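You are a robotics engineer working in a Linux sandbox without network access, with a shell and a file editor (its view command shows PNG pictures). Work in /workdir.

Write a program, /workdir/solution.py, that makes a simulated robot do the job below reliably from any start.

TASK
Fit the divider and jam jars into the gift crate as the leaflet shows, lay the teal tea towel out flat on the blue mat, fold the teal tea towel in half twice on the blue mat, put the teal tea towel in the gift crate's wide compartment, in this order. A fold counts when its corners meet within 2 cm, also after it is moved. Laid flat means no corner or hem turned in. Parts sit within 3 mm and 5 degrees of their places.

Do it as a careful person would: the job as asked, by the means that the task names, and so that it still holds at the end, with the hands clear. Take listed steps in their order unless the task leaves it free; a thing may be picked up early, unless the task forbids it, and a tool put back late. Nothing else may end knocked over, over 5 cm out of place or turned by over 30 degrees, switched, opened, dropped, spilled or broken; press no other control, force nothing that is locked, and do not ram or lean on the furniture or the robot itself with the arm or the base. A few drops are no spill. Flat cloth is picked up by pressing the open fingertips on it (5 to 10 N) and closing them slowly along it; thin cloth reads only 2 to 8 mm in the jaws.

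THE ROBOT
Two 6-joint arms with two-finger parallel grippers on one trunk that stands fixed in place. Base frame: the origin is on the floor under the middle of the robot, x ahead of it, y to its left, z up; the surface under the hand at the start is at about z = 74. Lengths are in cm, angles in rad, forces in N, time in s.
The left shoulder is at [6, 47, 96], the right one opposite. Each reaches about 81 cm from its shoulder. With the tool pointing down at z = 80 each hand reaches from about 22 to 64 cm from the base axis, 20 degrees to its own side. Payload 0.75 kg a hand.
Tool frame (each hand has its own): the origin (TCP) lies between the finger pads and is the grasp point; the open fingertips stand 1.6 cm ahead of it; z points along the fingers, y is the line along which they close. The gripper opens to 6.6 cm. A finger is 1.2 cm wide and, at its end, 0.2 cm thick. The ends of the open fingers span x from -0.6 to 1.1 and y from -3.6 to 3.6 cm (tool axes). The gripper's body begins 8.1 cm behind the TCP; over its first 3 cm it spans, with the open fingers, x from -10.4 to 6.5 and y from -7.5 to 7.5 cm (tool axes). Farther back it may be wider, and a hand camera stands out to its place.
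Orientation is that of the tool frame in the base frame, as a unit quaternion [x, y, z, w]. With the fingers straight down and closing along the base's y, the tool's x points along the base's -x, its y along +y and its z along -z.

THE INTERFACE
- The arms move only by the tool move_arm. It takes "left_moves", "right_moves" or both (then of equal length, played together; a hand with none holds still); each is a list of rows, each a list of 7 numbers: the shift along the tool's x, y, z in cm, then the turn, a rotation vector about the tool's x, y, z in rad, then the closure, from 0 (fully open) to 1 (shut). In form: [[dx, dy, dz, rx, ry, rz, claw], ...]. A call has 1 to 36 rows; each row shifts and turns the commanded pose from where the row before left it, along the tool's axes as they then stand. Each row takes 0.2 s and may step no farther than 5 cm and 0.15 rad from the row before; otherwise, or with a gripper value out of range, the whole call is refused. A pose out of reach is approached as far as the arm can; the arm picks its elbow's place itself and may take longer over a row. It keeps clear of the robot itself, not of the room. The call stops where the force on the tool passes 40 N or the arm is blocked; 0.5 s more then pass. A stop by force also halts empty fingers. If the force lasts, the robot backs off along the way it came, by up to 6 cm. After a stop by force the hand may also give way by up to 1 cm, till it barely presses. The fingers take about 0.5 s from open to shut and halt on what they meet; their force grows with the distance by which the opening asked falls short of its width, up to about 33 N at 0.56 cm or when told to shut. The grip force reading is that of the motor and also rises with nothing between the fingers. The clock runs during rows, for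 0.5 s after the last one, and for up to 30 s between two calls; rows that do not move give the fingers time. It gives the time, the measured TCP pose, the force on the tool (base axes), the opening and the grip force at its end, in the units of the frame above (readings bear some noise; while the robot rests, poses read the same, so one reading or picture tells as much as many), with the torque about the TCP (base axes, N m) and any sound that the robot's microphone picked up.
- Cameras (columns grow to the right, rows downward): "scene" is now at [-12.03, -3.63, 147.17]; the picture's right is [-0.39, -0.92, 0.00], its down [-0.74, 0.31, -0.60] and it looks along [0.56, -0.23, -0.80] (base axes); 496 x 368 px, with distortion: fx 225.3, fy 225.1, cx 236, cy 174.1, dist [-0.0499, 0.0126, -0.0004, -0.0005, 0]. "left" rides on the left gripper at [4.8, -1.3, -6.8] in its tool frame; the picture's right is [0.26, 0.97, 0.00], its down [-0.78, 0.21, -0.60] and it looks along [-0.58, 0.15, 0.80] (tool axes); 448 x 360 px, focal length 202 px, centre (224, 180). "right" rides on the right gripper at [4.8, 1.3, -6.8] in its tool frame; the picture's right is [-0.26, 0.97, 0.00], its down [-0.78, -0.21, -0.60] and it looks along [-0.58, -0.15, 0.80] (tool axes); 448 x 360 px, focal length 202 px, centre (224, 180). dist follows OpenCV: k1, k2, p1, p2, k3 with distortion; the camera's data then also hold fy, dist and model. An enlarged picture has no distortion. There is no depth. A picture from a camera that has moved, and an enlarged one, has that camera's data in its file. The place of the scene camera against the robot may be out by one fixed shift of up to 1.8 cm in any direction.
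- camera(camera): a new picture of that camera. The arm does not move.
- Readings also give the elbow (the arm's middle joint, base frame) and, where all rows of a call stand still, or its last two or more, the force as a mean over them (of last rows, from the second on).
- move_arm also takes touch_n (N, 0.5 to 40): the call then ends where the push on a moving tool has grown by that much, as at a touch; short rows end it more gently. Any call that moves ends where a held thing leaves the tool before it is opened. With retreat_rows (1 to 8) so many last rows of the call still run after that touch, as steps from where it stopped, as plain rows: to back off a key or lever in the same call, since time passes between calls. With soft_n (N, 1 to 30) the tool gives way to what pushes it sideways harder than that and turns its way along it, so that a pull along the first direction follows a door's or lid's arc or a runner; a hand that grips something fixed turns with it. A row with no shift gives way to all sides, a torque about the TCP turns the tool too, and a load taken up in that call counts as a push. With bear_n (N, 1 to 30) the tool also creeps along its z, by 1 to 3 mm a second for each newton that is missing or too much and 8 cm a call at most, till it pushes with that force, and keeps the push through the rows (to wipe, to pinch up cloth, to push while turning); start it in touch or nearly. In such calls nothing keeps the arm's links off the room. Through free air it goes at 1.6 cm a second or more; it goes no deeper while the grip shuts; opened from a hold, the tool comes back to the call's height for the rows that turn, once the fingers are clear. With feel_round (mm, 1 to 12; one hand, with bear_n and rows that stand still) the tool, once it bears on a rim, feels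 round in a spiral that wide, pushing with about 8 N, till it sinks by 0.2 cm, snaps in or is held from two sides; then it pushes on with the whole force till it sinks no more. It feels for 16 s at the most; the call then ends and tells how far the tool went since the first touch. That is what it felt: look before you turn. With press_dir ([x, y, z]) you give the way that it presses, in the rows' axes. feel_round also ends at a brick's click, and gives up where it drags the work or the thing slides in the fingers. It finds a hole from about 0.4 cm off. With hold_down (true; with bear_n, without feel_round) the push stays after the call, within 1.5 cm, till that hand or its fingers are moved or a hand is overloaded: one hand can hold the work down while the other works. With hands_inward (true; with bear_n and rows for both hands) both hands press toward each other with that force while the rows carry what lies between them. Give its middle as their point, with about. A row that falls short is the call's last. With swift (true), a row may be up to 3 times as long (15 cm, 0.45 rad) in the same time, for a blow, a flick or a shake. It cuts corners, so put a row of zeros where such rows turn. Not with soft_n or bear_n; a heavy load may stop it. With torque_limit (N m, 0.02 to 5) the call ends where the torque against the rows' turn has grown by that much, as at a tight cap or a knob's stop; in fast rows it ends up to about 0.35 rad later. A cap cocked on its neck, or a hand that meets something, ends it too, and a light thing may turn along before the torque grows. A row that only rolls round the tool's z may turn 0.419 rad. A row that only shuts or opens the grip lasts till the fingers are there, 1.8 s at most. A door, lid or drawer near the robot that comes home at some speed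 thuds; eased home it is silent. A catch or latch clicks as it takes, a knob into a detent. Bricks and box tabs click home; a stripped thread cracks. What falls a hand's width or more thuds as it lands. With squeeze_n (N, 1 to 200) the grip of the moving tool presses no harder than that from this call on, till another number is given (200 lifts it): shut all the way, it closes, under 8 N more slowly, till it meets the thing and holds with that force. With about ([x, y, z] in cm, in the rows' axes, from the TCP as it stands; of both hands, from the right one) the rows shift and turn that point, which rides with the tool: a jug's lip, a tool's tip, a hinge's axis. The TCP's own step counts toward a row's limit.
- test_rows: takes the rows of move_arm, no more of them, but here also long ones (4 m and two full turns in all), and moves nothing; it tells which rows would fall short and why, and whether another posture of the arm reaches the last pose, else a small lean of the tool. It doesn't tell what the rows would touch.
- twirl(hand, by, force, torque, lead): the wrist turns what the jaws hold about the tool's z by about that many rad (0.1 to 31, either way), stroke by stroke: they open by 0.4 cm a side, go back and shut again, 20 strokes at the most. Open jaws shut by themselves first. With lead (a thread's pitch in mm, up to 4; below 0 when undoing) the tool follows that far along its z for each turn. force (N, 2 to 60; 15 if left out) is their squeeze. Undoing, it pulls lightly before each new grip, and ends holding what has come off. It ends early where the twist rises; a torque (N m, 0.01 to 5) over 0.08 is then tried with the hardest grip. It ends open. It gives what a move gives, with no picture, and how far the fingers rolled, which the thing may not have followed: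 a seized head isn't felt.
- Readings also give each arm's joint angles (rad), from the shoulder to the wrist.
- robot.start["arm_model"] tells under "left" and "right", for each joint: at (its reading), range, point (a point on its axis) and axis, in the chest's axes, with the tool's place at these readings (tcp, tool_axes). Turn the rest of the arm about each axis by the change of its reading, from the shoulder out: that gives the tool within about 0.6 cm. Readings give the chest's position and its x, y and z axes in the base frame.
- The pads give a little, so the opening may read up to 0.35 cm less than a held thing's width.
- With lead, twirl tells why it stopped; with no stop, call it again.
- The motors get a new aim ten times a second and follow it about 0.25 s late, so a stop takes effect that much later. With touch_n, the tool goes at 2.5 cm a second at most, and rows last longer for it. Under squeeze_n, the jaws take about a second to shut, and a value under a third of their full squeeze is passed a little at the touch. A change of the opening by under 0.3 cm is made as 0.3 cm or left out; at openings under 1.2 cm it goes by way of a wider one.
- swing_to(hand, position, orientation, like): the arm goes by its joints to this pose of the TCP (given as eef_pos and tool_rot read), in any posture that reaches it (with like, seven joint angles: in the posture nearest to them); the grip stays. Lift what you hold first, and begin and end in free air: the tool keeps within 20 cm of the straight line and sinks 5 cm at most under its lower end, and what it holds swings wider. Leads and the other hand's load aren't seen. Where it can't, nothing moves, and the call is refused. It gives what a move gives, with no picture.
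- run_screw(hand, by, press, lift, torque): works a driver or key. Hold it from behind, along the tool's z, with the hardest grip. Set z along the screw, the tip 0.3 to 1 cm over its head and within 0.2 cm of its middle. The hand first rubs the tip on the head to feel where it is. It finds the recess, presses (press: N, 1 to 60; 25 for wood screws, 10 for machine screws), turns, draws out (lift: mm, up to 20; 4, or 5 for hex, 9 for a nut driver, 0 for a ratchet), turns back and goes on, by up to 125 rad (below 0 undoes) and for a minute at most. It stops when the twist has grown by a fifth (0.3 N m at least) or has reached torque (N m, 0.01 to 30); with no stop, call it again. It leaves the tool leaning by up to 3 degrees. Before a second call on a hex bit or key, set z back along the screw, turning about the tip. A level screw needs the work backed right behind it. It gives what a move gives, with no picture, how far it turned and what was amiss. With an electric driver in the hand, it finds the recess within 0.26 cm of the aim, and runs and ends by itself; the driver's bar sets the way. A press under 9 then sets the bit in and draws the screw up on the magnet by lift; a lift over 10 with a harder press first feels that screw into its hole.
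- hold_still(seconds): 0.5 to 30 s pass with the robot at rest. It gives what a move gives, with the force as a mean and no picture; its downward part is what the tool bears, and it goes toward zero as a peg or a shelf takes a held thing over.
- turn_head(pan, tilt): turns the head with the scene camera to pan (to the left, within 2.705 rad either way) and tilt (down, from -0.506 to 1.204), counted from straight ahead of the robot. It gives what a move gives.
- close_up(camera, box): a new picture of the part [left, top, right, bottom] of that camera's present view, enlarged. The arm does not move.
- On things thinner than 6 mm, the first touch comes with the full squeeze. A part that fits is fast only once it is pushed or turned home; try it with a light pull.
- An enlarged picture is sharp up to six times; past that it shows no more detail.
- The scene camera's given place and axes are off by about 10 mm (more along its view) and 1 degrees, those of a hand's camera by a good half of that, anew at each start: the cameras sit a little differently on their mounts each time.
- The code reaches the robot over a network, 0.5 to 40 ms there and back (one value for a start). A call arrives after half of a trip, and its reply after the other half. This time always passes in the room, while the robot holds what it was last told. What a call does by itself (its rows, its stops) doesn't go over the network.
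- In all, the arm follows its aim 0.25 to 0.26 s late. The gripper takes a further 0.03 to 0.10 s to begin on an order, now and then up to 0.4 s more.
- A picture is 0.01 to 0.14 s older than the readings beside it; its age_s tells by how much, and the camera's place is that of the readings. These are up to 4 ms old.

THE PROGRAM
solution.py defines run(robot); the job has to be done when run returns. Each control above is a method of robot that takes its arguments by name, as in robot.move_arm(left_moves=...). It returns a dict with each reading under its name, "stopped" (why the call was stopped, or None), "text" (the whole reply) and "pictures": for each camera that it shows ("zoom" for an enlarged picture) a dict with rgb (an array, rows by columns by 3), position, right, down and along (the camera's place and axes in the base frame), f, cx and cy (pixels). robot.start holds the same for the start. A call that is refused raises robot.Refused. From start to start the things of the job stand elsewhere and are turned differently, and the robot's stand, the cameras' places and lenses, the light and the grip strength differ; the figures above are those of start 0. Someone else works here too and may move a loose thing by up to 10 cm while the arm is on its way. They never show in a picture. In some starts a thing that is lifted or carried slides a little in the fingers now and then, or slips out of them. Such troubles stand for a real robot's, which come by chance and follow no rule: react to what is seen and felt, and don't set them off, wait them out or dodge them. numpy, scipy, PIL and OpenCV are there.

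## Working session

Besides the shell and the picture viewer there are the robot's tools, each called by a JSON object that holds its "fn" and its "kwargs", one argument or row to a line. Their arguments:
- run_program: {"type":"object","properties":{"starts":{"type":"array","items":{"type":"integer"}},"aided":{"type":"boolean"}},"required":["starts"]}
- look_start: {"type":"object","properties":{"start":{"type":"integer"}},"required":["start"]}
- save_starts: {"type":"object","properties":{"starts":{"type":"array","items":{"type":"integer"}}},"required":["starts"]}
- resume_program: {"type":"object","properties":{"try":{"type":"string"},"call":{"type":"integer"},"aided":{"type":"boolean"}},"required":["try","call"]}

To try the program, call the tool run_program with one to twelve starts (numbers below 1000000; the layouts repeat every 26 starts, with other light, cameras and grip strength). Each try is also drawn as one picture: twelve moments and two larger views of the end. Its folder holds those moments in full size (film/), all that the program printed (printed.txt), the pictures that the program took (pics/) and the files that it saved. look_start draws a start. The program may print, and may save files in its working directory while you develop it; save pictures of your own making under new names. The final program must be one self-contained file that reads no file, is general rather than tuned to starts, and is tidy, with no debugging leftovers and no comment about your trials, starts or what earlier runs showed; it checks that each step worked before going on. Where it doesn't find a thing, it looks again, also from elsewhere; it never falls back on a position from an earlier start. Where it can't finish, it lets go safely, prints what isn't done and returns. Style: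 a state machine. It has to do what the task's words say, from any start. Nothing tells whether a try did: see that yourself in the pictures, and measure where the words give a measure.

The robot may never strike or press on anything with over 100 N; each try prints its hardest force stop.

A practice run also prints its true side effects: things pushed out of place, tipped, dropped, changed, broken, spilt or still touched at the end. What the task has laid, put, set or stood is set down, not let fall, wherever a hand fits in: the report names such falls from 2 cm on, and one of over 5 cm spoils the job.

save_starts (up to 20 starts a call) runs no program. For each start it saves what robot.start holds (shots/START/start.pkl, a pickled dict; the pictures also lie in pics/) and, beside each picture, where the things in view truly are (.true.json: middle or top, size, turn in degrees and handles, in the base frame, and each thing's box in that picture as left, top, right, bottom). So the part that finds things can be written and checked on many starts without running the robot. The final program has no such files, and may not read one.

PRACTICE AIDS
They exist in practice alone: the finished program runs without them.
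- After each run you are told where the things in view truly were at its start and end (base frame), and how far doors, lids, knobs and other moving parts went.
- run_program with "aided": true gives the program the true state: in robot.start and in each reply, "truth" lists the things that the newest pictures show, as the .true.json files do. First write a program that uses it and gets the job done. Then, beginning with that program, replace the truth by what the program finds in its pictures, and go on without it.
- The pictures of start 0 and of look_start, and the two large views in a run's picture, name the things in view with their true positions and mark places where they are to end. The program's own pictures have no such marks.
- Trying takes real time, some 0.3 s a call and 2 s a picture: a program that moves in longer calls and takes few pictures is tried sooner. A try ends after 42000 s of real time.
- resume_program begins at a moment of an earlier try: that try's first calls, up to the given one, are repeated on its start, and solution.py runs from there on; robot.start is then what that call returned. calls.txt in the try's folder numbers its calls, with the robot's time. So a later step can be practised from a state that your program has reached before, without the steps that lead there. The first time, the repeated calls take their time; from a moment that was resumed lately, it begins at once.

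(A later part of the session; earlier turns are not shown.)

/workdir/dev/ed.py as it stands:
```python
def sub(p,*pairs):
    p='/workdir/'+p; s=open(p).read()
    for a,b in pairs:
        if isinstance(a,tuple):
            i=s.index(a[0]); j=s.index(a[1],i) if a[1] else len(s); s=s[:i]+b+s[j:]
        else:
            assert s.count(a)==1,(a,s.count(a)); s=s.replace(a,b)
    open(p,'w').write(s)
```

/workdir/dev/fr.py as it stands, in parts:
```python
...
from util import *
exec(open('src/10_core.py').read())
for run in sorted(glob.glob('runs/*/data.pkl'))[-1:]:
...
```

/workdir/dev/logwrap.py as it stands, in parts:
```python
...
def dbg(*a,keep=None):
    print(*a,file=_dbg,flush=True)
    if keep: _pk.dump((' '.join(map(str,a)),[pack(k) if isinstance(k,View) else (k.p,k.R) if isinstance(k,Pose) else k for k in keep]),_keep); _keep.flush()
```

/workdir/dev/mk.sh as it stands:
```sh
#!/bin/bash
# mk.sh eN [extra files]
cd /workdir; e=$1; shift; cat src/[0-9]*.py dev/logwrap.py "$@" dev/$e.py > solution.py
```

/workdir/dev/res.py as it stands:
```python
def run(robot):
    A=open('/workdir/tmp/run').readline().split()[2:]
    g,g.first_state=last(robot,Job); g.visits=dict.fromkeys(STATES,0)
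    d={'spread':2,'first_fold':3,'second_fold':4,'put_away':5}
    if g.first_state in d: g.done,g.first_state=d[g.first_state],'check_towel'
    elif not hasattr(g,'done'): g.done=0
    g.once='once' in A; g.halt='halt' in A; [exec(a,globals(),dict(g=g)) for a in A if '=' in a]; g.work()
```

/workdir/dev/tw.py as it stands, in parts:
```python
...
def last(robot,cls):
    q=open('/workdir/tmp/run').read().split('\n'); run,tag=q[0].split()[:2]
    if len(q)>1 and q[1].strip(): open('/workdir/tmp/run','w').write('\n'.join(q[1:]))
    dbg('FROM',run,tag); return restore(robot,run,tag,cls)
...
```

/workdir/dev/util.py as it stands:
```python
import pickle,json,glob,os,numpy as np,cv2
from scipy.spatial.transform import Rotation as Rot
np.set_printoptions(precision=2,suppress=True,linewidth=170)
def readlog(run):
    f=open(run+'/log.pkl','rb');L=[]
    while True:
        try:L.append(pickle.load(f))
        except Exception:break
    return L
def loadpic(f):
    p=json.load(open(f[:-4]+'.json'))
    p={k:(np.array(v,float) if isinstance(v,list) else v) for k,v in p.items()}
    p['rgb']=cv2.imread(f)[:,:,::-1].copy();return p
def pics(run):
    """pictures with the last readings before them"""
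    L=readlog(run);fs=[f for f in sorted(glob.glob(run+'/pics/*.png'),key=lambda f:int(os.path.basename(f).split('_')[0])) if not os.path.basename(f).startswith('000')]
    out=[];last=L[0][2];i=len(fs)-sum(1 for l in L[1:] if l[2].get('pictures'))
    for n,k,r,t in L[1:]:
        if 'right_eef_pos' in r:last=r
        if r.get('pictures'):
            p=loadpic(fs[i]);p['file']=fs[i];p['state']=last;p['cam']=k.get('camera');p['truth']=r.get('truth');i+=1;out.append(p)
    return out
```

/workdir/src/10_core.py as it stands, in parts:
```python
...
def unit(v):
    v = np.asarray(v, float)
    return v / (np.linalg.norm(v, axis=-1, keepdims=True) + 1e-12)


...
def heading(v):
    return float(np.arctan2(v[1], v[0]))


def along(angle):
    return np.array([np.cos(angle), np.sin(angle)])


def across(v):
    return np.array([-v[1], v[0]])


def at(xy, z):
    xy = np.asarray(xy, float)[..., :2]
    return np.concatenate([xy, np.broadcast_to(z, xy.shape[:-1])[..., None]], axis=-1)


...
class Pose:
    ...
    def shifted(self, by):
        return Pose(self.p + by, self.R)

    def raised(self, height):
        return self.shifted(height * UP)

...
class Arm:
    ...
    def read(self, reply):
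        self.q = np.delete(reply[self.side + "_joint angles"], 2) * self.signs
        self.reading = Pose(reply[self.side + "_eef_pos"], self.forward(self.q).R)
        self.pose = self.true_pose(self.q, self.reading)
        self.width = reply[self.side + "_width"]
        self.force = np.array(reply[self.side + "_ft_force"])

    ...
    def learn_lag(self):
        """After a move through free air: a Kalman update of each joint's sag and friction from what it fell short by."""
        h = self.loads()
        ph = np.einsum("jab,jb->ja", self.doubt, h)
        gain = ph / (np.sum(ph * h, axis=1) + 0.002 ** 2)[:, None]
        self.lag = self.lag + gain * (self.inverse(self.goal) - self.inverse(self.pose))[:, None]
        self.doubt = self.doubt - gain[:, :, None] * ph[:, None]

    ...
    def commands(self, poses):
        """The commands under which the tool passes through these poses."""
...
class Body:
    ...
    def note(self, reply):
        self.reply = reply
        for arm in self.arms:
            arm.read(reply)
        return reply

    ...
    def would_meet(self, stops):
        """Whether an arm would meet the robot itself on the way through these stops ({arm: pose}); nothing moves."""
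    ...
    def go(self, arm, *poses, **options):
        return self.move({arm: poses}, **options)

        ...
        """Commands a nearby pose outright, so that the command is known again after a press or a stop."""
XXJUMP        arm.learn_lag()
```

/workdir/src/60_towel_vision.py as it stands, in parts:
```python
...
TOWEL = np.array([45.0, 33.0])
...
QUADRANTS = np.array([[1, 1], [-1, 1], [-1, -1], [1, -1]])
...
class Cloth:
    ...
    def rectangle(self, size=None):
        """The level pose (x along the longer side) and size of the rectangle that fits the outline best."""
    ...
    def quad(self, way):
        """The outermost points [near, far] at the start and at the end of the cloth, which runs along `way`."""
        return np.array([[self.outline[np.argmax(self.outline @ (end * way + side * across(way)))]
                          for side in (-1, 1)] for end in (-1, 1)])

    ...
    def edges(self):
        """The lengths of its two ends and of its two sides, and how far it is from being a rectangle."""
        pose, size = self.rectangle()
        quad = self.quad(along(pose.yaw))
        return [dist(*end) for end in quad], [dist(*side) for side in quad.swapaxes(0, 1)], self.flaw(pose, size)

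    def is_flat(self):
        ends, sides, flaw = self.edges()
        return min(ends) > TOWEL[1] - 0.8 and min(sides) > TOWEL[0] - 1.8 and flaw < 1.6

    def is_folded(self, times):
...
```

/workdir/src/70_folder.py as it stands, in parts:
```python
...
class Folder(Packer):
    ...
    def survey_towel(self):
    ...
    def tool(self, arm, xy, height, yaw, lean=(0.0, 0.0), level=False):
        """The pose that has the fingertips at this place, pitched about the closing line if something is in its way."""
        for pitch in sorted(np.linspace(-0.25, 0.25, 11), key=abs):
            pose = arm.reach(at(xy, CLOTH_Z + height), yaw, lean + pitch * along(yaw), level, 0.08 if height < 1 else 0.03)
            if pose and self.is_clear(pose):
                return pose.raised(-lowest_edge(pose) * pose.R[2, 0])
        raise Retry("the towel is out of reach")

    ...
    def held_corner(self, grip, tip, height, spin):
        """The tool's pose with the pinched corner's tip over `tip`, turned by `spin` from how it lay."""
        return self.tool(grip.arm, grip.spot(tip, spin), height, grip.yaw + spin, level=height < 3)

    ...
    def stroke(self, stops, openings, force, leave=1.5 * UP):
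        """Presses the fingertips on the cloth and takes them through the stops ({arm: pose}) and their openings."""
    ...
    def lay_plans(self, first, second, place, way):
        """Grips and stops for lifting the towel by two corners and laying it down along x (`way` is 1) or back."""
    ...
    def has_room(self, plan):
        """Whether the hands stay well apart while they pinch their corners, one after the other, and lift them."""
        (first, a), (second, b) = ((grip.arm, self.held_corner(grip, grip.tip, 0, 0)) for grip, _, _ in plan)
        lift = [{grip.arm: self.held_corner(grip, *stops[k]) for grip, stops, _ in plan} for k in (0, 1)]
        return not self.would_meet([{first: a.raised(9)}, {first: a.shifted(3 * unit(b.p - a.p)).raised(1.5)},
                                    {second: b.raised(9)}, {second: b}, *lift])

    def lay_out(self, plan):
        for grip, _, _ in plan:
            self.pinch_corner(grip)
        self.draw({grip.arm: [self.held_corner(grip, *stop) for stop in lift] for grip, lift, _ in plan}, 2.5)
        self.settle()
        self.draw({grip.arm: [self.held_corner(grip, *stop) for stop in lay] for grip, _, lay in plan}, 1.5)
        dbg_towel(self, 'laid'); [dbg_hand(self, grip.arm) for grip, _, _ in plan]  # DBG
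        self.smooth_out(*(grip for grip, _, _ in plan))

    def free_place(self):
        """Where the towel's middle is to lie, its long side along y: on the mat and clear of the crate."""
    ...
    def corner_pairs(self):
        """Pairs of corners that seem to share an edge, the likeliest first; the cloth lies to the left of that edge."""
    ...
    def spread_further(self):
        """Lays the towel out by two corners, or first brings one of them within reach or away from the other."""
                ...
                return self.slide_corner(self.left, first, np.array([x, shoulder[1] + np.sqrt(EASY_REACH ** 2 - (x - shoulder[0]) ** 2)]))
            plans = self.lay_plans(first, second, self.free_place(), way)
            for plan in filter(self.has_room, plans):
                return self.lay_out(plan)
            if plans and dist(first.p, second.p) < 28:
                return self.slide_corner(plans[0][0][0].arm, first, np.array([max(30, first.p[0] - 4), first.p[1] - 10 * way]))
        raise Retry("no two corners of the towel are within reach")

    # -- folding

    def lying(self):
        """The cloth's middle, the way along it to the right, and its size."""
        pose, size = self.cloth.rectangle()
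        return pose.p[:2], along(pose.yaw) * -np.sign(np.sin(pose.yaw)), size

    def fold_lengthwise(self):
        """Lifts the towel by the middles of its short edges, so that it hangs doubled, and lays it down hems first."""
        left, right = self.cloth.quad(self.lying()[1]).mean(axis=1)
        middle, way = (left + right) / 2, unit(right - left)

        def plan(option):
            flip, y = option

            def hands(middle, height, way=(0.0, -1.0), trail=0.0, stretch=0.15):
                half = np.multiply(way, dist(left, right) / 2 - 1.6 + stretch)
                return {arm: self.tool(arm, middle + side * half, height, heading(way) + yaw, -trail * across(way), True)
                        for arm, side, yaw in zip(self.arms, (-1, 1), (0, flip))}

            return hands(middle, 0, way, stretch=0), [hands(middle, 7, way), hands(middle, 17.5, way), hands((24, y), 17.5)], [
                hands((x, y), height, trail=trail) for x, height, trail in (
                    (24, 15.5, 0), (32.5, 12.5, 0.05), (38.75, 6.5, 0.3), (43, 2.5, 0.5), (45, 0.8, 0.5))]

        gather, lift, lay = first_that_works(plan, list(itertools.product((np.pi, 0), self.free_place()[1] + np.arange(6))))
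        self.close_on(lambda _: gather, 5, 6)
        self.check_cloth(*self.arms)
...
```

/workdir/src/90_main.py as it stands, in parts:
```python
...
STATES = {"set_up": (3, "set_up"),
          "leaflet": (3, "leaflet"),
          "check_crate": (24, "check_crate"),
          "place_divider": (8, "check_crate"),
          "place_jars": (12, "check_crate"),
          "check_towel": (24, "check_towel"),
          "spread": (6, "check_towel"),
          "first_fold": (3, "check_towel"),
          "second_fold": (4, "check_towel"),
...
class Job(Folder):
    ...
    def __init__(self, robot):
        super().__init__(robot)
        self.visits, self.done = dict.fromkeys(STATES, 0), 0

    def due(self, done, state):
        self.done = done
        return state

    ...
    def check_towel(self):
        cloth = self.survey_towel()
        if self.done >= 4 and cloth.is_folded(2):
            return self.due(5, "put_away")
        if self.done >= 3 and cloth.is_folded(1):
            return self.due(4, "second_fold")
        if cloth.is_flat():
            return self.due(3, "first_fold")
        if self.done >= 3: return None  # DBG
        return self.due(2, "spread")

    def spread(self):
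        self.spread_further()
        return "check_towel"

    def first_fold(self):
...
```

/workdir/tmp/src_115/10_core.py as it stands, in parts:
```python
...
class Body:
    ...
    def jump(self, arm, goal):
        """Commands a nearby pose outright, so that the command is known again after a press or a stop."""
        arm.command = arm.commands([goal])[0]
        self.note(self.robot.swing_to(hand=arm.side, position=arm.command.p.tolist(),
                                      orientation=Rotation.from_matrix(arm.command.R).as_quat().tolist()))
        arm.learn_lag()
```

```bash
cd /workdir; python3 - <<'E'
exec(open('/workdir/dev/ed.py').read())
sub('src/10_core.py',
('''XXJUMP        arm.learn_lag()
''','''        command = arm.commands([goal])[0]
        try:
            self.note(self.robot.swing_to(hand=arm.side, position=command.p.tolist(),
                                          orientation=Rotation.from_matrix(command.R).as_quat().tolist()))
        except self.robot.Refused:
            dbg('STOP swing refused (block)')  # DBG
            arm.command, arm.adrift = arm.commands([arm.pose])[0], True
            self.go(arm, goal, free=False)
        else:
            arm.command, arm.adrift = command, False
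            arm.learn_lag()
'''))
sub('src/60_towel_vision.py',
('''    def is_flat(self):
        ends, sides, flaw = self.edges()
        return min(ends) > TOWEL[1] - 0.8 and min(sides) > TOWEL[0] - 1.8 and flaw < 1.6
''','''    def is_flat(self, short, uneven=1.6):
        """Whether it lies open with no edge much shorter than the towel's."""
        ends, sides, flaw = self.edges()
        return min(ends) > TOWEL[1] - short and min(sides) > TOWEL[0] - short - 1 and flaw < uneven
'''))
sub('src/70_folder.py',
('''        return not self.would_meet([{first: a.raised(9)}, {first: a.shifted(3 * unit(b.p - a.p)).raised(1.5)},
                                    {second: b.raised(9)}, {second: b}, *lift])
''','''        around = [{second: b.shifted(at(4 * along(angle), 1))} for angle in np.arange(6) * np.pi / 3]
        return not self.would_meet([{first: a.raised(9)}, {first: a.raised(1.5)}, {second: b.raised(9)}, *around, *lift])
'''),
('''    # -- folding

    def lying(self):
        """The cloth's middle, the way along it to the right, and its size."""
        pose, size = self.cloth.rectangle()
        return pose.p[:2], along(pose.yaw) * -np.sign(np.sin(pose.yaw)), size
''','''    def lying(self):
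        """The cloth's middle, the way along it to the right, and its size."""
        pose, size = self.cloth.rectangle()
        return pose.p[:2], along(pose.yaw) * -np.sign(np.sin(pose.yaw)), size

    def pull_taut(self):
        """Wipes the corners of the worse long edge apart and outward, which unrolls its hem and flattens humps."""
        middle, way = self.cloth.rectangle(TOWEL)[0].p[:2], self.lying()[1]
        axes = np.array([way, across(way)])

        def flaw(side):
            edge = middle + np.linspace((-1, side), (1, side), 40) * TOWEL / 2 @ axes
            return np.linalg.norm(edge[:, None] - self.cloth.outline, axis=-1).min(axis=1).max()

        side, routes = max((-1, 1), key=flaw), {}
        for arm, end, corner in zip(self.arms, (-1, 1), self.cloth.quad(way)[:, (side + 1) // 2]):
            outward = axes * [[end], [side]]
            spot, pull = corner - (2.2, 1.2) @ outward, np.maximum(TOWEL / 2 - outward @ (corner - middle), 0) + (1.1, 0.5)
            routes[arm] = [self.tool(arm, spot + t * pull @ outward, 0, heading(spot - arm.shoulder[:2]), level=True)
                           for t in np.linspace(0, 1, 14)]
        self.stroke([dict(zip(routes, poses)) for poses in zip(*routes.values())], [1.5] * 14, 3)

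    # -- folding
'''))
sub('src/90_main.py',
('''          "first_fold"''','''          "smooth": (8, "check_towel"),
          "first_fold"'''),
("        self.visits, self.done = dict.fromkeys(STATES, 0), 0\n","        self.visits, self.done, self.smoothings = dict.fromkeys(STATES, 0), 0, 0\n"),
('''        if cloth.is_flat():
            return self.due(3, "first_fold")
''','''        if cloth.is_flat(short=0.8 + 0.3 * self.smoothings):
            return self.due(3, "first_fold")
        if self.smoothings < 2 and cloth.is_flat(short=4, uneven=4.5):
            return self.due(2, "smooth")
'''),
('''        self.spread_further()
        return "check_towel"
''','''        self.smoothings = 0
        self.spread_further()
        return "check_towel"

    def smooth(self):
        self.smoothings += 1
        self.pull_taut()
        return "check_towel"
'''))
sub('dev/res.py',("d={'spread':2,","g.smoothings=0; d={'smooth':2,'spread':2,"))
E
grep -n "STATE spread" runs/189_start23/dbg.txt runs/168_start1/dbg.txt  runs/168_start10/dbg.txt
cat > tmp/run <<'E'
189_start15 211 g.until='first_fold'
193_start15 77 g.until='first_fold'
193_start15 143 g.until='first_fold'
193_start15 176 g.until='first_fold'
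E
cp runs/193_start15/snap_173.pkl runs/193_start15/snap_176.pkl; bash dev/mk.sh res dev/tw.py
```

```text
runs/189_start23/dbg.txt:94:STATE spread 221
runs/189_start23/dbg.txt:105:STATE spread 232
runs/189_start23/dbg.txt:124:STATE spread 264
runs/189_start23/dbg.txt:143:STATE spread 296
runs/168_start1/dbg.txt:73:STATE spread 184
runs/168_start1/dbg.txt:84:STATE spread 195
runs/168_start1/dbg.txt:103:STATE spread 227
runs/168_start1/dbg.txt:122:STATE spread 259
runs/168_start1/dbg.txt:141:STATE spread 291
runs/168_start1/dbg.txt:160:STATE spread 323
runs/168_start10/dbg.txt:73:STATE spread 182
runs/168_start10/dbg.txt:84:STATE spread 193
runs/168_start10/dbg.txt:106:STATE spread 233
runs/168_start10/dbg.txt:125:STATE spread 265
runs/168_start10/dbg.txt:144:STATE spread 297
runs/168_start10/dbg.txt:163:STATE spread 329
```

{"fn": "resume_program", "kwargs": {
  "try": "189_start15",
  "call": 211,
  "aided": true
}}

```text
start 15: the program ran to its end; ended at 520 s after 119 calls; force stops 0; side effects: none; picture: runs/198_start15/film.png
truly, at the start (base frame, cm): crate divider middle [51.0, -53.6, 77.0], turned 111.0 degrees; strawberry jam jar middle [42.5, -44.3, 78.0], turned 111.0 degrees; quince jam jar middle [40.9, -51.9, 78.0], turned 111.0 degrees; gooseberry jam jar middle [50.9, -41.0, 78.0], turned 111.0 degrees; rhubarb jam jar middle [57.3, -45.5, 78.0], turned 111.0 degrees; blackberry jam jar middle [49.1, -48.7, 78.0], turned 111.0 degrees; teal tea towel middle [47.2, 18.5, 75.5], its own corners [[54.6, 1.9, 74.1], [67.5, 13.2, 74.1], [27.9, 21.2, 74.1], [34.3, 10.1, 74.1]], 37% lying open; blue mat top [45.0, -7.0, 74.0], turned -90.0 degrees; gift crate's wide compartment top [48.8, -48.0, 74.6], turned 111.0 degrees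; gift crate middle [50.1, -51.3, 76.1], turned 111.0 degrees
truly, at the end (base frame, cm): crate divider middle [53.3, -58.6, 77.0], turned 112.0 degrees; strawberry jam jar middle [64.4, -58.0, 78.0], turned 112.0 degrees; quince jam jar middle [59.4, -59.9, 78.0], turned 112.0 degrees; gooseberry jam jar middle [54.5, -61.8, 78.0], turned 112.0 degrees; rhubarb jam jar middle [49.5, -63.9, 78.0], turned 112.0 degrees; blackberry jam jar middle [44.5, -65.7, 78.0], turned 118.0 degrees; teal tea towel middle [45.4, -6.0, 74.1], its own corners [[62.3, 16.9, 74.1], [29.2, 16.5, 74.1], [29.3, -28.3, 74.1], [62.1, -28.9, 74.1]], 100% lying open; blue mat top [45.0, -7.0, 74.0], turned -90.0 degrees; gift crate's wide compartment top [49.0, -48.2, 74.6], turned 112.0 degrees; gift crate middle [50.4, -51.5, 76.1], turned 112.0 degrees
spread: a hand was held up on its way
spread: a hand was held up on its way
spread: a hand was held up on its way
```

{"fn": "resume_program", "kwargs": {
  "try": "193_start15",
  "call": 288,
  "aided": true
}}

```text
start 15: the program ran to its end; ended at 502 s after 55 calls; force stops 0; side effects: none; picture: runs/199_start15/film.png
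truly, at the start (base frame, cm): crate divider middle [51.0, -53.6, 77.0], turned 111.0 degrees; strawberry jam jar middle [42.5, -44.3, 78.0], turned 111.0 degrees; quince jam jar middle [40.9, -51.9, 78.0], turned 111.0 degrees; gooseberry jam jar middle [50.9, -41.0, 78.0], turned 111.0 degrees; rhubarb jam jar middle [57.3, -45.5, 78.0], turned 111.0 degrees; blackberry jam jar middle [49.1, -48.7, 78.0], turned 111.0 degrees; teal tea towel middle [47.2, 18.5, 75.5], its own corners [[54.6, 1.9, 74.1], [67.5, 13.2, 74.1], [27.9, 21.2, 74.1], [34.3, 10.1, 74.1]], 37% lying open; blue mat top [45.0, -7.0, 74.0], turned -90.0 degrees; gift crate's wide compartment top [48.8, -48.0, 74.6], turned 111.0 degrees; gift crate middle [50.1, -51.3, 76.1], turned 111.0 degrees
truly, at the end (base frame, cm): crate divider middle [53.3, -58.6, 77.0], turned 112.0 degrees; strawberry jam jar middle [64.4, -58.0, 78.0], turned 112.0 degrees; quince jam jar middle [59.4, -59.9, 78.0], turned 112.0 degrees; gooseberry jam jar middle [54.5, -61.8, 78.0], turned 112.0 degrees; rhubarb jam jar middle [49.5, -63.9, 78.0], turned 112.0 degrees; blackberry jam jar middle [44.5, -65.7, 78.0], turned 118.0 degrees; teal tea towel middle [42.7, -4.8, 74.1], its own corners [[58.4, 17.7, 74.1], [25.6, 17.7, 74.1], [26.2, -27.9, 74.1], [59.7, -27.0, 74.1]], 100% lying open; blue mat top [45.0, -7.0, 74.0], turned -90.0 degrees; gift crate's wide compartment top [49.0, -48.2, 74.6], turned 112.0 degrees; gift crate middle [50.4, -51.5, 76.1], turned 112.0 degrees
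smooth: the towel is out of reach
smooth: the towel is out of reach
```

{"fn": "resume_program", "kwargs": {
  "try": "193_start15",
  "call": 354,
  "aided": true
}}

```text
start 15: the program ran to its end; ended at 554 s after 16 calls; force stops 0; side effects: none; picture: runs/200_start15/film.png
truly, at the start (base frame, cm): crate divider middle [51.0, -53.6, 77.0], turned 111.0 degrees; strawberry jam jar middle [42.5, -44.3, 78.0], turned 111.0 degrees; quince jam jar middle [40.9, -51.9, 78.0], turned 111.0 degrees; gooseberry jam jar middle [50.9, -41.0, 78.0], turned 111.0 degrees; rhubarb jam jar middle [57.3, -45.5, 78.0], turned 111.0 degrees; blackberry jam jar middle [49.1, -48.7, 78.0], turned 111.0 degrees; teal tea towel middle [47.2, 18.5, 75.5], its own corners [[54.6, 1.9, 74.1], [67.5, 13.2, 74.1], [27.9, 21.2, 74.1], [34.3, 10.1, 74.1]], 37% lying open; blue mat top [45.0, -7.0, 74.0], turned -90.0 degrees; gift crate's wide compartment top [48.8, -48.0, 74.6], turned 111.0 degrees; gift crate middle [50.1, -51.3, 76.1], turned 111.0 degrees
truly, at the end (base frame, cm): crate divider middle [53.3, -58.6, 77.0], turned 112.0 degrees; strawberry jam jar middle [64.4, -58.0, 78.0], turned 112.0 degrees; quince jam jar middle [59.4, -59.9, 78.0], turned 112.0 degrees; gooseberry jam jar middle [54.5, -61.8, 78.0], turned 112.0 degrees; rhubarb jam jar middle [49.5, -63.9, 78.0], turned 112.0 degrees; blackberry jam jar middle [44.5, -65.7, 78.0], turned 118.0 degrees; teal tea towel middle [45.7, -4.3, 74.1], its own corners [[62.9, 18.3, 74.1], [29.3, 18.8, 74.1], [28.7, -26.9, 74.1], [62.2, -27.4, 74.1]], 100% lying open; blue mat top [45.0, -7.0, 74.0], turned -90.0 degrees; gift crate's wide compartment top [49.0, -48.2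, 74.6], turned 112.0 degrees; gift crate middle [50.4, -51.5, 76.1], turned 112.0 degrees
```

{"fn": "resume_program", "kwargs": {
  "try": "193_start15",
  "call": 387,
  "aided": true
}}

```text
start 15: the program ran to its end; ended at 625 s after 32 calls; force stops 0; side effects: none; picture: runs/201_start15/film.png
truly, at the start (base frame, cm): crate divider middle [51.0, -53.6, 77.0], turned 111.0 degrees; strawberry jam jar middle [42.5, -44.3, 78.0], turned 111.0 degrees; quince jam jar middle [40.9, -51.9, 78.0], turned 111.0 degrees; gooseberry jam jar middle [50.9, -41.0, 78.0], turned 111.0 degrees; rhubarb jam jar middle [57.3, -45.5, 78.0], turned 111.0 degrees; blackberry jam jar middle [49.1, -48.7, 78.0], turned 111.0 degrees; teal tea towel middle [47.2, 18.5, 75.5], its own corners [[54.6, 1.9, 74.1], [67.5, 13.2, 74.1], [27.9, 21.2, 74.1], [34.3, 10.1, 74.1]], 37% lying open; blue mat top [45.0, -7.0, 74.0], turned -90.0 degrees; gift crate's wide compartment top [48.8, -48.0, 74.6], turned 111.0 degrees; gift crate middle [50.1, -51.3, 76.1], turned 111.0 degrees
truly, at the end (base frame, cm): crate divider middle [53.3, -58.6, 77.0], turned 112.0 degrees; strawberry jam jar middle [64.4, -58.0, 78.0], turned 112.0 degrees; quince jam jar middle [59.4, -59.9, 78.0], turned 112.0 degrees; gooseberry jam jar middle [54.5, -61.8, 78.0], turned 112.0 degrees; rhubarb jam jar middle [49.5, -63.9, 78.0], turned 112.0 degrees; blackberry jam jar middle [44.5, -65.7, 78.0], turned 118.0 degrees; teal tea towel middle [41.6, -6.0, 74.1], its own corners [[57.8, 17.2, 74.1], [24.4, 16.1, 74.1], [25.4, -28.8, 74.1], [58.8, -28.2, 74.1]], 100% lying open; blue mat top [45.0, -7.0, 74.0], turned -90.0 degrees; gift crate's wide compartment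 top [49.0, -48.2, 74.6], turned 112.0 degrees; gift crate middle [50.4, -51.5, 76.1], turned 112.0 degrees
```

```bash
cd /workdir; grep -hE "FROM|edges|^pinch|STOP|RETRY|test|STATE s" runs/{198,199,200,201}*/dbg.txt | cut -c1-130
```

```text
FROM 189_start15 211
  edges [23.4 10. ] [38.2 34.3] 8.3
STATE spread 3
  test left hand would fall short: row 27 (row 27: joint 2 at its end (1 is at the shoulder); short by 0.8 cm and 0.0 rad; another
pinch right 0.23 [ 0.75 -0.36  0.09] lean 0.14
STOP short (block) ['row 2 (row 2: the arm would meet the other arm; short by 0.9 cm and 0.0 rad)']
RETRY spread a hand was held up on its way
STOP short (block) ['row 1 (row 1: the arm would meet the other arm; short by 0.8 cm and 0.017 rad)']
  edges [22.4 12. ] [35.  34.9] 7.7
STATE spread 22
  test left hand would fall short: row 27 (row 27: joint 2 at its end (1 is at the shoulder); short by 0.8 cm and 0.0 rad; another
pinch right 0.4 [0.78 0.28 0.09] lean 0.20
STOP short (block) ['row 3 (row 3: the arm would meet the other arm; short by 0.7 cm and 0.0 rad)']
RETRY spread a hand was held up on its way
STOP short (block) ['row 1 (row 1: the arm would meet the other arm; short by 1.1 cm and 0.052 rad)']
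STOP short (block) ['row 1 (row 1: the arm would meet the other arm; short by 1.2 cm and 0.017 rad)']
  edges [20.3  8.3] [36.5 39.1] 7.1
STATE spread 42
  test left hand would fall short: row 27 (row 27: joint 2 at its end (1 is at the shoulder); short by 0.6 cm and 0.0 rad; another
pinch right 0.27 [ 0.7  -0.22  0.09] lean 0.24
STOP short (block) ['row 2 (row 2: the arm would meet the other arm; short by 0.5 cm and 0.0 rad)']
RETRY spread a hand was held up on its way
STOP short (block) ['row 1 (row 1: the arm would meet the other arm; short by 1.6 cm and 0.035 rad)']
STOP short (block) ['row 1 (row 1: the arm would meet the other arm; short by 2.1 cm and 0.017 rad)']
  edges [ 6.1 20.2] [42.7 38.1] 7.3
STATE spread 62
  test left hand would fall short: row 27 (row 27: joint 2 at its end (1 is at the shoulder); short by 1.1 cm and 0.0 rad; another
pinch right 0.23 [0.83 0.28 0.07] lean 0.32
pinch left 0.0 [ 0.15 -1.05 -0.03] lean 0.42
pinch left 0.57 [ 0.09 -1.23 -0.01] lean 0.42
  edges [33.  30.5] [42.7 45.2] 2.1
STATE smooth 106
pinch left 1.53 [-0.   -1.37  0.09] lean 0.36
pinch right 1.49 [-0.11  0.86  0.01] lean 0.25
  edges [32.5 32.9] [45.7 44.6] 0.7
FROM 193_start15 77
  edges [32.  30.9] [44.4 45.1] 1.4
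STATE smooth 3
RETRY smooth the towel is out of reach
  edges [31.9 30.9] [44.4 45.1] 1.4
STATE smooth 6
RETRY smooth the towel is out of reach
  edges [32.1 30.9] [44.2 45.1] 1.4
STATE spread 9
  test every row is in reach
pinch left 0.23 [-0.2   0.16  0.15] lean 0.01
pinch right 0.21 [-0.44  0.03  0.09] lean 0.01
  edges [33.2 32.8] [44.9 44.3] 2.5
STATE smooth 42
pinch left 1.51 [-0.01 -0.07  0.11] lean 0.00
pinch right 1.45 [0.32 0.66 0.08] lean 0.00
  edges [33.1 32.9] [44.4 45.2] 0.7
FROM 193_start15 143
  edges [33.4 33.2] [43.7 45.7] 2.1
STATE smooth 3
pinch left 1.47 [ 0.41 -1.66  0.09] lean 0.38
pinch right 1.47 [0.31 1.21 0.02] lean 0.22
  edges [33.5 33.4] [45.5 45.2] 0.4
FROM 193_start15 176
STOP short (block) ['row 10 (row 10: joint 5 at its end (1 is at the shoulder); short by 1.3 cm and 0.052 rad)']
  edges [33.2 33.1] [45.7 43.5] 2.7
STATE smooth 6
pinch left 1.49 [-0.09 -0.79  0.13] lean 0.00
pinch right 1.45 [-0.1   0.27  0.09] lean 0.00
  edges [32.9 33.5] [45.3 43.7] 2.3
STATE smooth 19
pinch left 1.49 [-0.15 -0.61  0.04] lean 0.15
pinch right 1.43 [0.21 0.71 0.06] lean 0.00
  edges [33.2 33.2] [45.2 44.8] 0.4
```

```bash
cd /workdir; cat > dev/u3.py <<'E'
def run(robot):
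    g,_=last(robot,Job); g.note(robot.start)
    g.survey_towel(); _,first,second=g.corner_pairs()[0]; dbg(first.p,second.p)
    plans=g.lay_plans(first,second,g.free_place(),1)
    for p in plans: dbg([(round(x.cost,2),round(x.yaw,2),x.bite) for x,_,_ in p]); g.has_room(p)
    (a,la,_),(b,lb,_)=plans[0]
    A,B=g.held_corner(a,a.tip,0,0),g.held_corner(b,b.tip,0,0)
    dbg(A.p,Rotation.from_matrix(A.R).as_quat(),B.p,Rotation.from_matrix(B.R).as_quat())
    B2=B.shifted(at(-2*b.inward,0.9)); R,L=a.arm,b.arm
    dbg('plain');g.would_meet([{R:A.raised(9)},{R:A.raised(1.5)},{L:B2.raised(9)},{L:B2}])
    dbg('plain+up');g.would_meet([{R:A.raised(9)},{R:A.raised(1.5)},{L:B2.raised(9)},{L:B2},{L:B2.raised(15)}])
    dbg('plain+up+away');g.would_meet([{R:A.raised(9)},{R:A.raised(1.5)},{L:B2.raised(9)},{L:B2},{L:B2.raised(15)},{R:A.shifted([0,-25,3])}])
    dbg('coarse');g.would_meet([{R:A.raised(9)},{R:A.raised(1.5)},{L:B2.raised(9)}]+[{L:B2}]*8)
    g.go(R,A.raised(9),A.raised(1.5),opening=0); dbg('there',R.reading.p)
    g.would_meet([{L:B2.raised(9)},{L:B2}])
    g.would_meet([{L:B2.raised(9)}]+[{L:B2}]*10)
    g.go(L,B2.raised(9),B2,opening=4,free=False); dbg(L.reading.p,L.pose.p,B2.p)
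E
echo "189_start15 211" > tmp/run; bash dev/mk.sh u3 dev/tw.py
```

```text
(no output)
```

{"fn": "resume_program", "kwargs": {
  "try": "189_start15",
  "call": 211,
  "aided": true
}}

```text
start 15: the program ran to its end; ended at 314 s after 14 calls; force stops 0; side effects: jc towel is still touched; picture: runs/202_start15/film.png
truly, at the start (base frame, cm): crate divider middle [51.0, -53.6, 77.0], turned 111.0 degrees; strawberry jam jar middle [42.5, -44.3, 78.0], turned 111.0 degrees; quince jam jar middle [40.9, -51.9, 78.0], turned 111.0 degrees; gooseberry jam jar middle [50.9, -41.0, 78.0], turned 111.0 degrees; rhubarb jam jar middle [57.3, -45.5, 78.0], turned 111.0 degrees; blackberry jam jar middle [49.1, -48.7, 78.0], turned 111.0 degrees; teal tea towel middle [47.2, 18.5, 75.5], its own corners [[54.6, 1.9, 74.1], [67.5, 13.2, 74.1], [27.9, 21.2, 74.1], [34.3, 10.1, 74.1]], 37% lying open; blue mat top [45.0, -7.0, 74.0], turned -90.0 degrees; gift crate's wide compartment top [48.8, -48.0, 74.6], turned 111.0 degrees; gift crate middle [50.1, -51.3, 76.1], turned 111.0 degrees
truly, at the end (base frame, cm): crate divider middle [53.3, -58.6, 77.0], turned 112.0 degrees; strawberry jam jar middle [64.4, -58.0, 78.0], turned 112.0 degrees; quince jam jar middle [59.4, -59.9, 78.0], turned 112.0 degrees; gooseberry jam jar middle [54.5, -61.8, 78.0], turned 112.0 degrees; rhubarb jam jar middle [49.5, -63.9, 78.0], turned 112.0 degrees; blackberry jam jar middle [44.5, -65.7, 78.0], turned 118.0 degrees; teal tea towel middle [47.4, 15.9, 75.1], its own corners [[54.7, 1.8, 74.1], [67.4, 13.2, 74.1], [27.7, 21.4, 74.1], [35.5, -0.6, 74.1]], 48% lying open; blue mat top [45.0, -7.0, 74.0], turned -90.0 degrees; jam gift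 leaflet middle [81.1, -13.9, 87.3], turned -93.0 degrees
```

```bash
cd /workdir; cat $(ls -d runs/* | tail -1)/dbg.txt | cut -c1-200 | tail -n +7
```

```text
[(np.float64(0.15), 0.95, 4.5), (np.float64(0.96), 2.92, 4.0)]
  test left hand would fall short: row 27 (row 27: joint 2 at its end (1 is at the shoulder); short by 0.8 cm and 0.0 rad; another posture of the arm reaches the last pose)
[(np.float64(0.81), 0.08, 4.0), (np.float64(0.96), 2.92, 4.0)]
  test left hand would fall short: row 21, 22, 23, 27 (row 21: the arm would meet the other arm; short by 0.6 cm and 0.0 rad; another posture of the arm reaches the last pose)
[32.32  4.13 75.74] [-0.46  0.89  0.03  0.06] [55.45  7.14 75.71] [ 0.97 -0.11  0.21  0.02]
plain
  test every row is in reach
plain+up
  test every row is in reach
plain+up+away
  test every row is in reach
coarse
  test every row is in reach
there [32.24  4.31 77.07]
  test every row is in reach
  test every row is in reach
[54.9   4.88 76.05] [54.87  5.22 75.96] [55.02  5.18 76.61]
```

```bash
cd /workdir; python3 - <<'E'
exec(open('/workdir/dev/ed.py').read())
sub('src/70_folder.py',
(('''        around = [{second: b.shifted(''','''
    def lay_out'''),'''        return not any(self.would_meet([{first: a.raised(9)}, {first: a.raised(1.5)}, {second: b.shifted(at(play, 9))},
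                                        {second: b.shifted(at(play, 0))}, *lift]) for play in 2.3 * QUADRANTS)
'''))
E
echo "189_start15 211 g.until='first_fold'" > tmp/run; bash dev/mk.sh res dev/tw.py
```

```text
(no output)
```

{"fn": "resume_program", "kwargs": {
  "try": "189_start15",
  "call": 211,
  "aided": true
}}

```text
start 15: the program ran to its end; ended at 549 s after 144 calls; force stops 0; side effects: none; picture: runs/203_start15/film.png
truly, at the start (base frame, cm): crate divider middle [51.0, -53.6, 77.0], turned 111.0 degrees; strawberry jam jar middle [42.5, -44.3, 78.0], turned 111.0 degrees; quince jam jar middle [40.9, -51.9, 78.0], turned 111.0 degrees; gooseberry jam jar middle [50.9, -41.0, 78.0], turned 111.0 degrees; rhubarb jam jar middle [57.3, -45.5, 78.0], turned 111.0 degrees; blackberry jam jar middle [49.1, -48.7, 78.0], turned 111.0 degrees; teal tea towel middle [47.2, 18.5, 75.5], its own corners [[54.6, 1.9, 74.1], [67.5, 13.2, 74.1], [27.9, 21.2, 74.1], [34.3, 10.1, 74.1]], 37% lying open; blue mat top [45.0, -7.0, 74.0], turned -90.0 degrees; gift crate's wide compartment top [48.8, -48.0, 74.6], turned 111.0 degrees; gift crate middle [50.1, -51.3, 76.1], turned 111.0 degrees
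truly, at the end (base frame, cm): crate divider middle [53.3, -58.6, 77.0], turned 112.0 degrees; strawberry jam jar middle [64.4, -58.0, 78.0], turned 112.0 degrees; quince jam jar middle [59.4, -59.9, 78.0], turned 112.0 degrees; gooseberry jam jar middle [54.5, -61.8, 78.0], turned 112.0 degrees; rhubarb jam jar middle [49.5, -63.9, 78.0], turned 112.0 degrees; blackberry jam jar middle [44.5, -65.7, 78.0], turned 118.0 degrees; teal tea towel middle [51.5, -8.8, 74.6], its own corners [[61.7, 17.2, 74.1], [33.4, 2.5, 75.2], [57.1, -26.1, 74.1], [48.7, -21.6, 74.1]], 53% lying open; blue mat top [45.0, -7.0, 74.0], turned -90.0 degrees; gift crate's wide compartment top [49.0, -48.2, 74.6], turned 112.0 degrees; gift crate middle [50.4, -51.5, 76.1], turned 112.0 degrees
spread: a hand was held up on its way
spread: a hand was held up on its way
spread: a hand was held up on its way
spread: the towel is not in the fingers
Not done: lay the towel out flat, fold the towel, fold the towel again, put the towel in the crate
```

```bash
cd /workdir; grep -hE "FROM|edges|^pinch|STOP|RETRY|test|STATE s" $(ls -d runs/* | tail -1)/dbg.txt | cut -c1-140; cat src/40_crate_vision.py | sed -n '1,60p'
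```

```text
FROM 189_start15 211
  edges [23.3 10. ] [38.2 34.1] 8.3
STATE spread 3
  test every row is in reach
  test every row is in reach
  test every row is in reach
  test left hand would fall short: row 24 (row 24: joint 2 at its end (1 is at the shoulder); short by 1.0 cm and 0.0 rad; another posture o
pinch right 0.23 [ 0.61 -0.08  0.09] lean 0.14
STOP short (block) ['row 1 (row 1: the arm would meet the other arm; short by 0.5 cm and 0.0 rad)']
RETRY spread a hand was held up on its way
STOP short (block) ['row 1 (row 1: the arm would meet the other arm; short by 0.9 cm and 0.017 rad)']
STOP short (block) ['row 1 (row 1: the arm would meet the other arm; short by 1.2 cm and 0.017 rad)']
  edges [22.6 12. ] [34.7 34.7] 7.6
STATE spread 26
  test every row is in reach
  test every row is in reach
  test every row is in reach
  test every row is in reach
pinch right 0.21 [ 0.74 -0.31  0.08] lean 0.20
STOP short (block) ['row 2 (row 2: the arm would meet the other arm; short by 0.8 cm and 0.0 rad)']
RETRY spread a hand was held up on its way
STOP short (block) ['row 1 (row 1: the arm would meet the other arm; short by 0.9 cm and 0.052 rad)']
STOP short (block) ['row 1 (row 1: the arm would meet the other arm; short by 2.0 cm and 0.017 rad)']
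  edges [20.6  8.8] [36.  38.3] 7.1
STATE spread 49
  test every row is in reach
  test every row is in reach
  test every row is in reach
  test left hand would fall short: row 24 (row 24: joint 2 at its end (1 is at the shoulder); short by 0.6 cm and 0.0 rad; another posture o
pinch right 0.23 [ 0.76 -0.29  0.1 ] lean 0.24
STOP short (block) ['row 3 (row 3: the arm would meet the other arm; short by 0.5 cm and 0.0 rad)']
RETRY spread a hand was held up on its way
STOP short (block) ['row 1 (row 1: the arm would meet the other arm; short by 1.3 cm and 0.035 rad)']
STOP short (block) ['row 1 (row 1: the arm would meet the other arm; short by 2.2 cm and 0.017 rad)']
  edges [ 8.4 19.7] [38.9 37.2] 6.4
STATE spread 72
  test every row is in reach
  test every row is in reach
  test every row is in reach
  test every row is in reach
pinch right 0.36 [0.79 0.45 0.08] lean 0.28
STOP short (block) ["row 2 (row 2: the arm would meet the robot's body; short by 0.0 cm and 0.0 rad)"]
pinch left 4.01 [-0.28 -1.94  0.68] lean 0.42
RETRY spread the towel is not in the fingers
  edges [17.  16.7] [42.5 27.8] 6.9
STATE spread 96
pinch left 1.47 [0.03 0.29 0.32] lean 0.10
  edges [15.9  6.4] [35.1 36.1] 7.4
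STATE spread 107
  test every row is in reach
  test every row is in reach
  test every row is in reach
  test every row is in reach
pinch right 0.42 [ 0.72 -0.27  0.19] lean 0.14
pinch left 0.23 [-0.07 -1.28  0.08] lean 0.42
  edges [12.2 30.5] [47.4 33.5] 10.0


# ---------------------------------------------------------------- edge models

class Edges:
    """Points on a thing's edges, each with its tangent, the way to its inner side and the colour that side gains."""

    def __init__(self, parts, channels=lambda rgb: rgb):
        self.points, self.tangents, self.normals, self.colours = (np.concatenate(c) for c in zip(*parts))
        self.channels = channels

    @staticmethod
    def line(a, b, normal, colour, count=45):
        return (np.linspace(a, b, count), *(np.tile(v, (count, 1)) for v in (unit(np.subtract(b, a)), normal, colour)))

    @staticmethod
    def arc(centre, radius, outward, colour, angles=np.arange(0, 2 * np.pi, np.pi / 12)):
        spokes = at(along(angles).T, 0)
        return centre + radius * spokes, np.cross(UP, spokes), outward * spokes, np.tile(colour, (len(angles), 1))

    def best_of(self, view, poses, gap):
        """The one of these poses at which the colours `gap` cm to either side of the edges differ the most."""
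        image = self.channels(cv2.GaussianBlur(view.rgb, (0, 0), 1.0))
        inner, outer = (view.project(np.array([pose(self.points + d * self.normals) for pose in poses]))
                        for d in (gap, -gap))
        gain = np.sum((view.sample(image, inner) - view.sample(image, outer)) * self.colours, axis=-1)
        return poses[np.sum(np.tanh(gain / 50) * view.sees(inner) * view.sees(outer), axis=1).argmax()]

    def match(self, view, pose, reach):
        """For the points in view: the strongest edge within `reach` pixels, the way across it, and its strength."""
        pixels = view.project(pose(self.points))
        tangent, normal = (view.project(pose(self.points + 0.05 * v)) - pixels for v in (self.tangents, self.normals))
        way = across(unit(tangent).T).T
        way *= np.sign(np.sum(way * normal, axis=1))[:, None]
        steps = np.arange(-reach - 1, reach + 1.01, 0.5)
        track = pixels[:, None] + steps[:, None] * way[:, None]
        profile = view.sample(self.channels(cv2.GaussianBlur(view.rgb, (0, 0), 0.7)), track)
        gain = np.einsum("nsc,nc->ns", profile[:, 2:] - profile[:, :-2], self.colours)
        best = np.clip((gain * np.exp(-0.5 * (steps[1:-1] / reach) ** 2)).argmax(axis=1), 1, len(steps) - 4)
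        before, peak, after = (gain[np.arange(len(best)), best + k] for k in (-1, 0, 1))
        shift = steps[best + 1] + 0.25 * np.clip((after - before) / (2 * peak - before - after + 1e-9), -2, 2)
        seen = view.sees(track).all(axis=1) & (view.pose.inv()(pose(self.points))[:, 2] > 2)
        return self.points[seen], (pixels + shift[:, None] * way)[seen], way[seen], peak[seen]

    def fit(self, view, pose_of, spread, reaches):
        """The pose pose_of(x), x within about `spread` of zero, that fits best, and the share of the edges found."""
        x = np.zeros(len(spread))
        for reach in reaches:
            points, pixels, way, strength = self.match(view, pose_of(x), reach)
            weight = (strength > 8) * reach / np.sqrt(10 + len(points) / 10)

            def errors(x):
                return np.sum((view.project(pose_of(x)(points)) - pixels) * way, axis=1)

            def misfit(x):
                e = errors(x) * 3 / reach
                return np.r_[2 * weight * np.sign(e) * np.sqrt(np.log1p(e * e)), x / spread]

            x = least_squares(misfit, x, x_scale=spread, max_nfev=10).x
        return pose_of(x), np.sum((weight > 0) & (np.abs(errors(x)) < 1)) / max(len(points), 0.1 * len(self.points))
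```

```bash
cd /workdir; python3 - <<'E'
import sys; sys.path.insert(0,'/workdir/dev')
from util import readlog
def show(r):
    for s in('left','right'): print('  ',r[s+'_eef_pos'],r[s+'_tool_rot'],r[s+'_joint angles'],r[s+'_elbow'],r[s+'_width'])
L=readlog('/workdir/runs/202_start15'); show(L[-1][2])
L=readlog('/workdir/runs/203_start15')
for i in range(10,22):
    n,k,r,t=L[i]
    if n in('move_arm','swing_to'): print(i,n,[(a,len(b)) for a,b in k.items() if 'moves' in a],[v for a,v in r.items() if 'out of' in a]); show(r)
E
```

```text
   [54.9, 4.88, 76.05] [0.969, -0.127, 0.214, 0.008] [0.785, 1.094, 0.0, 0.827, -0.318, 0.888, -2.457] [26.79, 26.19, 104.51] 4.01
   [32.25, 4.33, 76.94] [-0.461, 0.885, 0.03, 0.059] [1.105, 0.934, 0.0, 1.058, -0.023, 1.019, 0.154] [18.39, -22.31, 108.99] 0.0
10 move_arm [('right_moves', 2)] []
   [29.9, 58.25, 105.45] [-0.212, 0.977, 0.016, 0.0] [-0.417, -0.318, 0.0, 1.92, -0.031, 1.534, 0.01] [2.6, 45.51, 126.38] 1.51
   [34.26, 2.81, 76.44] [-0.462, 0.884, 0.033, 0.054] [1.056, 0.932, 0.0, 1.08, -0.003, 1.002, 0.094] [19.61, -22.9, 109.09] 4.49
11 move_arm [('right_moves', 24)] []
   [29.9, 58.25, 105.46] [-0.212, 0.977, 0.016, 0.0] [-0.417, -0.318, 0.0, 1.918, -0.031, 1.534, 0.01] [2.6, 45.51, 126.38] 1.51
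   [33.13, 4.21, 75.87] [-0.46, 0.885, 0.048, 0.061] [1.08, 0.949, 0.0, 1.07, 0.014, 0.969, 0.113] [19.09, -22.4, 108.59] 0.23
12 swing_to [] []
   [29.9, 58.25, 105.46] [-0.212, 0.977, 0.016, 0.0] [-0.417, -0.318, 0.0, 1.918, -0.031, 1.534, 0.01] [2.6, 45.51, 126.38] 1.51
   [32.66, 4.35, 77.49] [-0.462, 0.884, 0.048, 0.056] [1.087, 0.922, 0.0, 1.068, 0.017, 1.005, 0.113] [18.8, -22.69, 109.4] 0.23
15 move_arm [('left_moves', 36)] []
   [49.47, 16.47, 88.99] [0.943, 0.286, 0.167, 0.022] [0.707, 0.543, 0.0, 1.396, -0.305, 1.002, -1.705] [21.68, 33.6, 118.6] 4.01
   [32.67, 4.43, 77.75] [-0.462, 0.884, 0.048, 0.057] [1.087, 0.92, 0.0, 1.059, 0.016, 1.014, 0.115] [18.8, -22.69, 109.4] 0.23
16 move_arm [('left_moves', 12)] []
   [54.72, 4.91, 78.3] [0.971, -0.119, 0.207, -0.002] [0.792, 1.068, 0.0, 0.796, -0.314, 0.969, -2.457] [26.5, 26.3, 105.18] 4.01
   [32.6, 4.41, 77.71] [-0.461, 0.885, 0.047, 0.055] [1.089, 0.92, 0.0, 1.059, 0.016, 1.018, 0.119] [18.7, -22.69, 109.41] 0.23
17 move_arm [('left_moves', 2)] ['row 1 (row 1: the arm would meet the other arm; short by 0.5 cm and 0.0 rad)']
   [54.72, 4.9, 77.89] [0.971, -0.12, 0.206, -0.002] [0.792, 1.075, 0.0, 0.798, -0.316, 0.962, -2.456] [26.51, 26.2, 105.01] 4.01
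   [32.6, 4.41, 77.71] [-0.461, 0.884, 0.048, 0.056] [1.089, 0.92, 0.0, 1.059, 0.016, 1.018, 0.119] [18.7, -22.69, 109.41] 0.23
18 move_arm [('right_moves', 3)] ['row 1 (row 1: the arm would meet the other arm; short by 0.9 cm and 0.017 rad)']
   [54.74, 4.88, 77.9] [0.971, -0.12, 0.207, -0.001] [0.792, 1.075, 0.0, 0.798, -0.316, 0.96, -2.456] [26.51, 26.2, 105.01] 4.01
   [32.6, 4.41, 77.71] [-0.461, 0.884, 0.048, 0.056] [1.089, 0.92, 0.0, 1.059, 0.016, 1.018, 0.119] [18.7, -22.69, 109.41] 0.23
19 move_arm [('right_moves', 5)] []
   [54.74, 4.88, 77.9] [0.971, -0.12, 0.207, -0.001] [0.792, 1.075, 0.0, 0.798, -0.316, 0.96, -2.456] [26.51, 26.2, 105.01] 4.01
   [32.61, 4.67, 77.9] [-0.462, 0.883, 0.05, 0.06] [1.091, 0.918, 0.0, 1.059, 0.017, 1.007, 0.117] [18.71, -22.7, 109.49] 3.99
20 move_arm [('left_moves', 36), ('right_moves', 36)] ['row 1 (row 1: the arm would meet the other arm; short by 1.2 cm and 0.017 rad)']
   [54.46, 5.17, 77.99] [0.973, -0.123, 0.197, 0.007] [0.782, 1.056, 0.0, 0.827, -0.279, 0.951, -2.482] [26.58, 26.49, 105.6] 4.01
   [32.74, 4.9, 79.46] [-0.462, 0.883, 0.055, 0.066] [1.091, 0.89, 0.0, 1.059, 0.016, 1.019, 0.117] [18.49, -22.99, 110.22] 3.99
21 move_arm [('left_moves', 36), ('right_moves', 36)] []
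   [31.88, 53.76, 104.55] [-0.03, 0.999, 0.006, 0.036] [-0.258, -0.347, 0.0, 1.977, 0.003, 1.442, -0.201] [1.51, 45.79, 126.21] 4.01
   [29.66, -52.47, 104.52] [0.155, 0.988, 0.012, 0.016] [-0.251, -0.403, 0.0, 2.023, 0.028, 1.492, 0.058] [-0.11, -45.39, 125.91] 3.99
```

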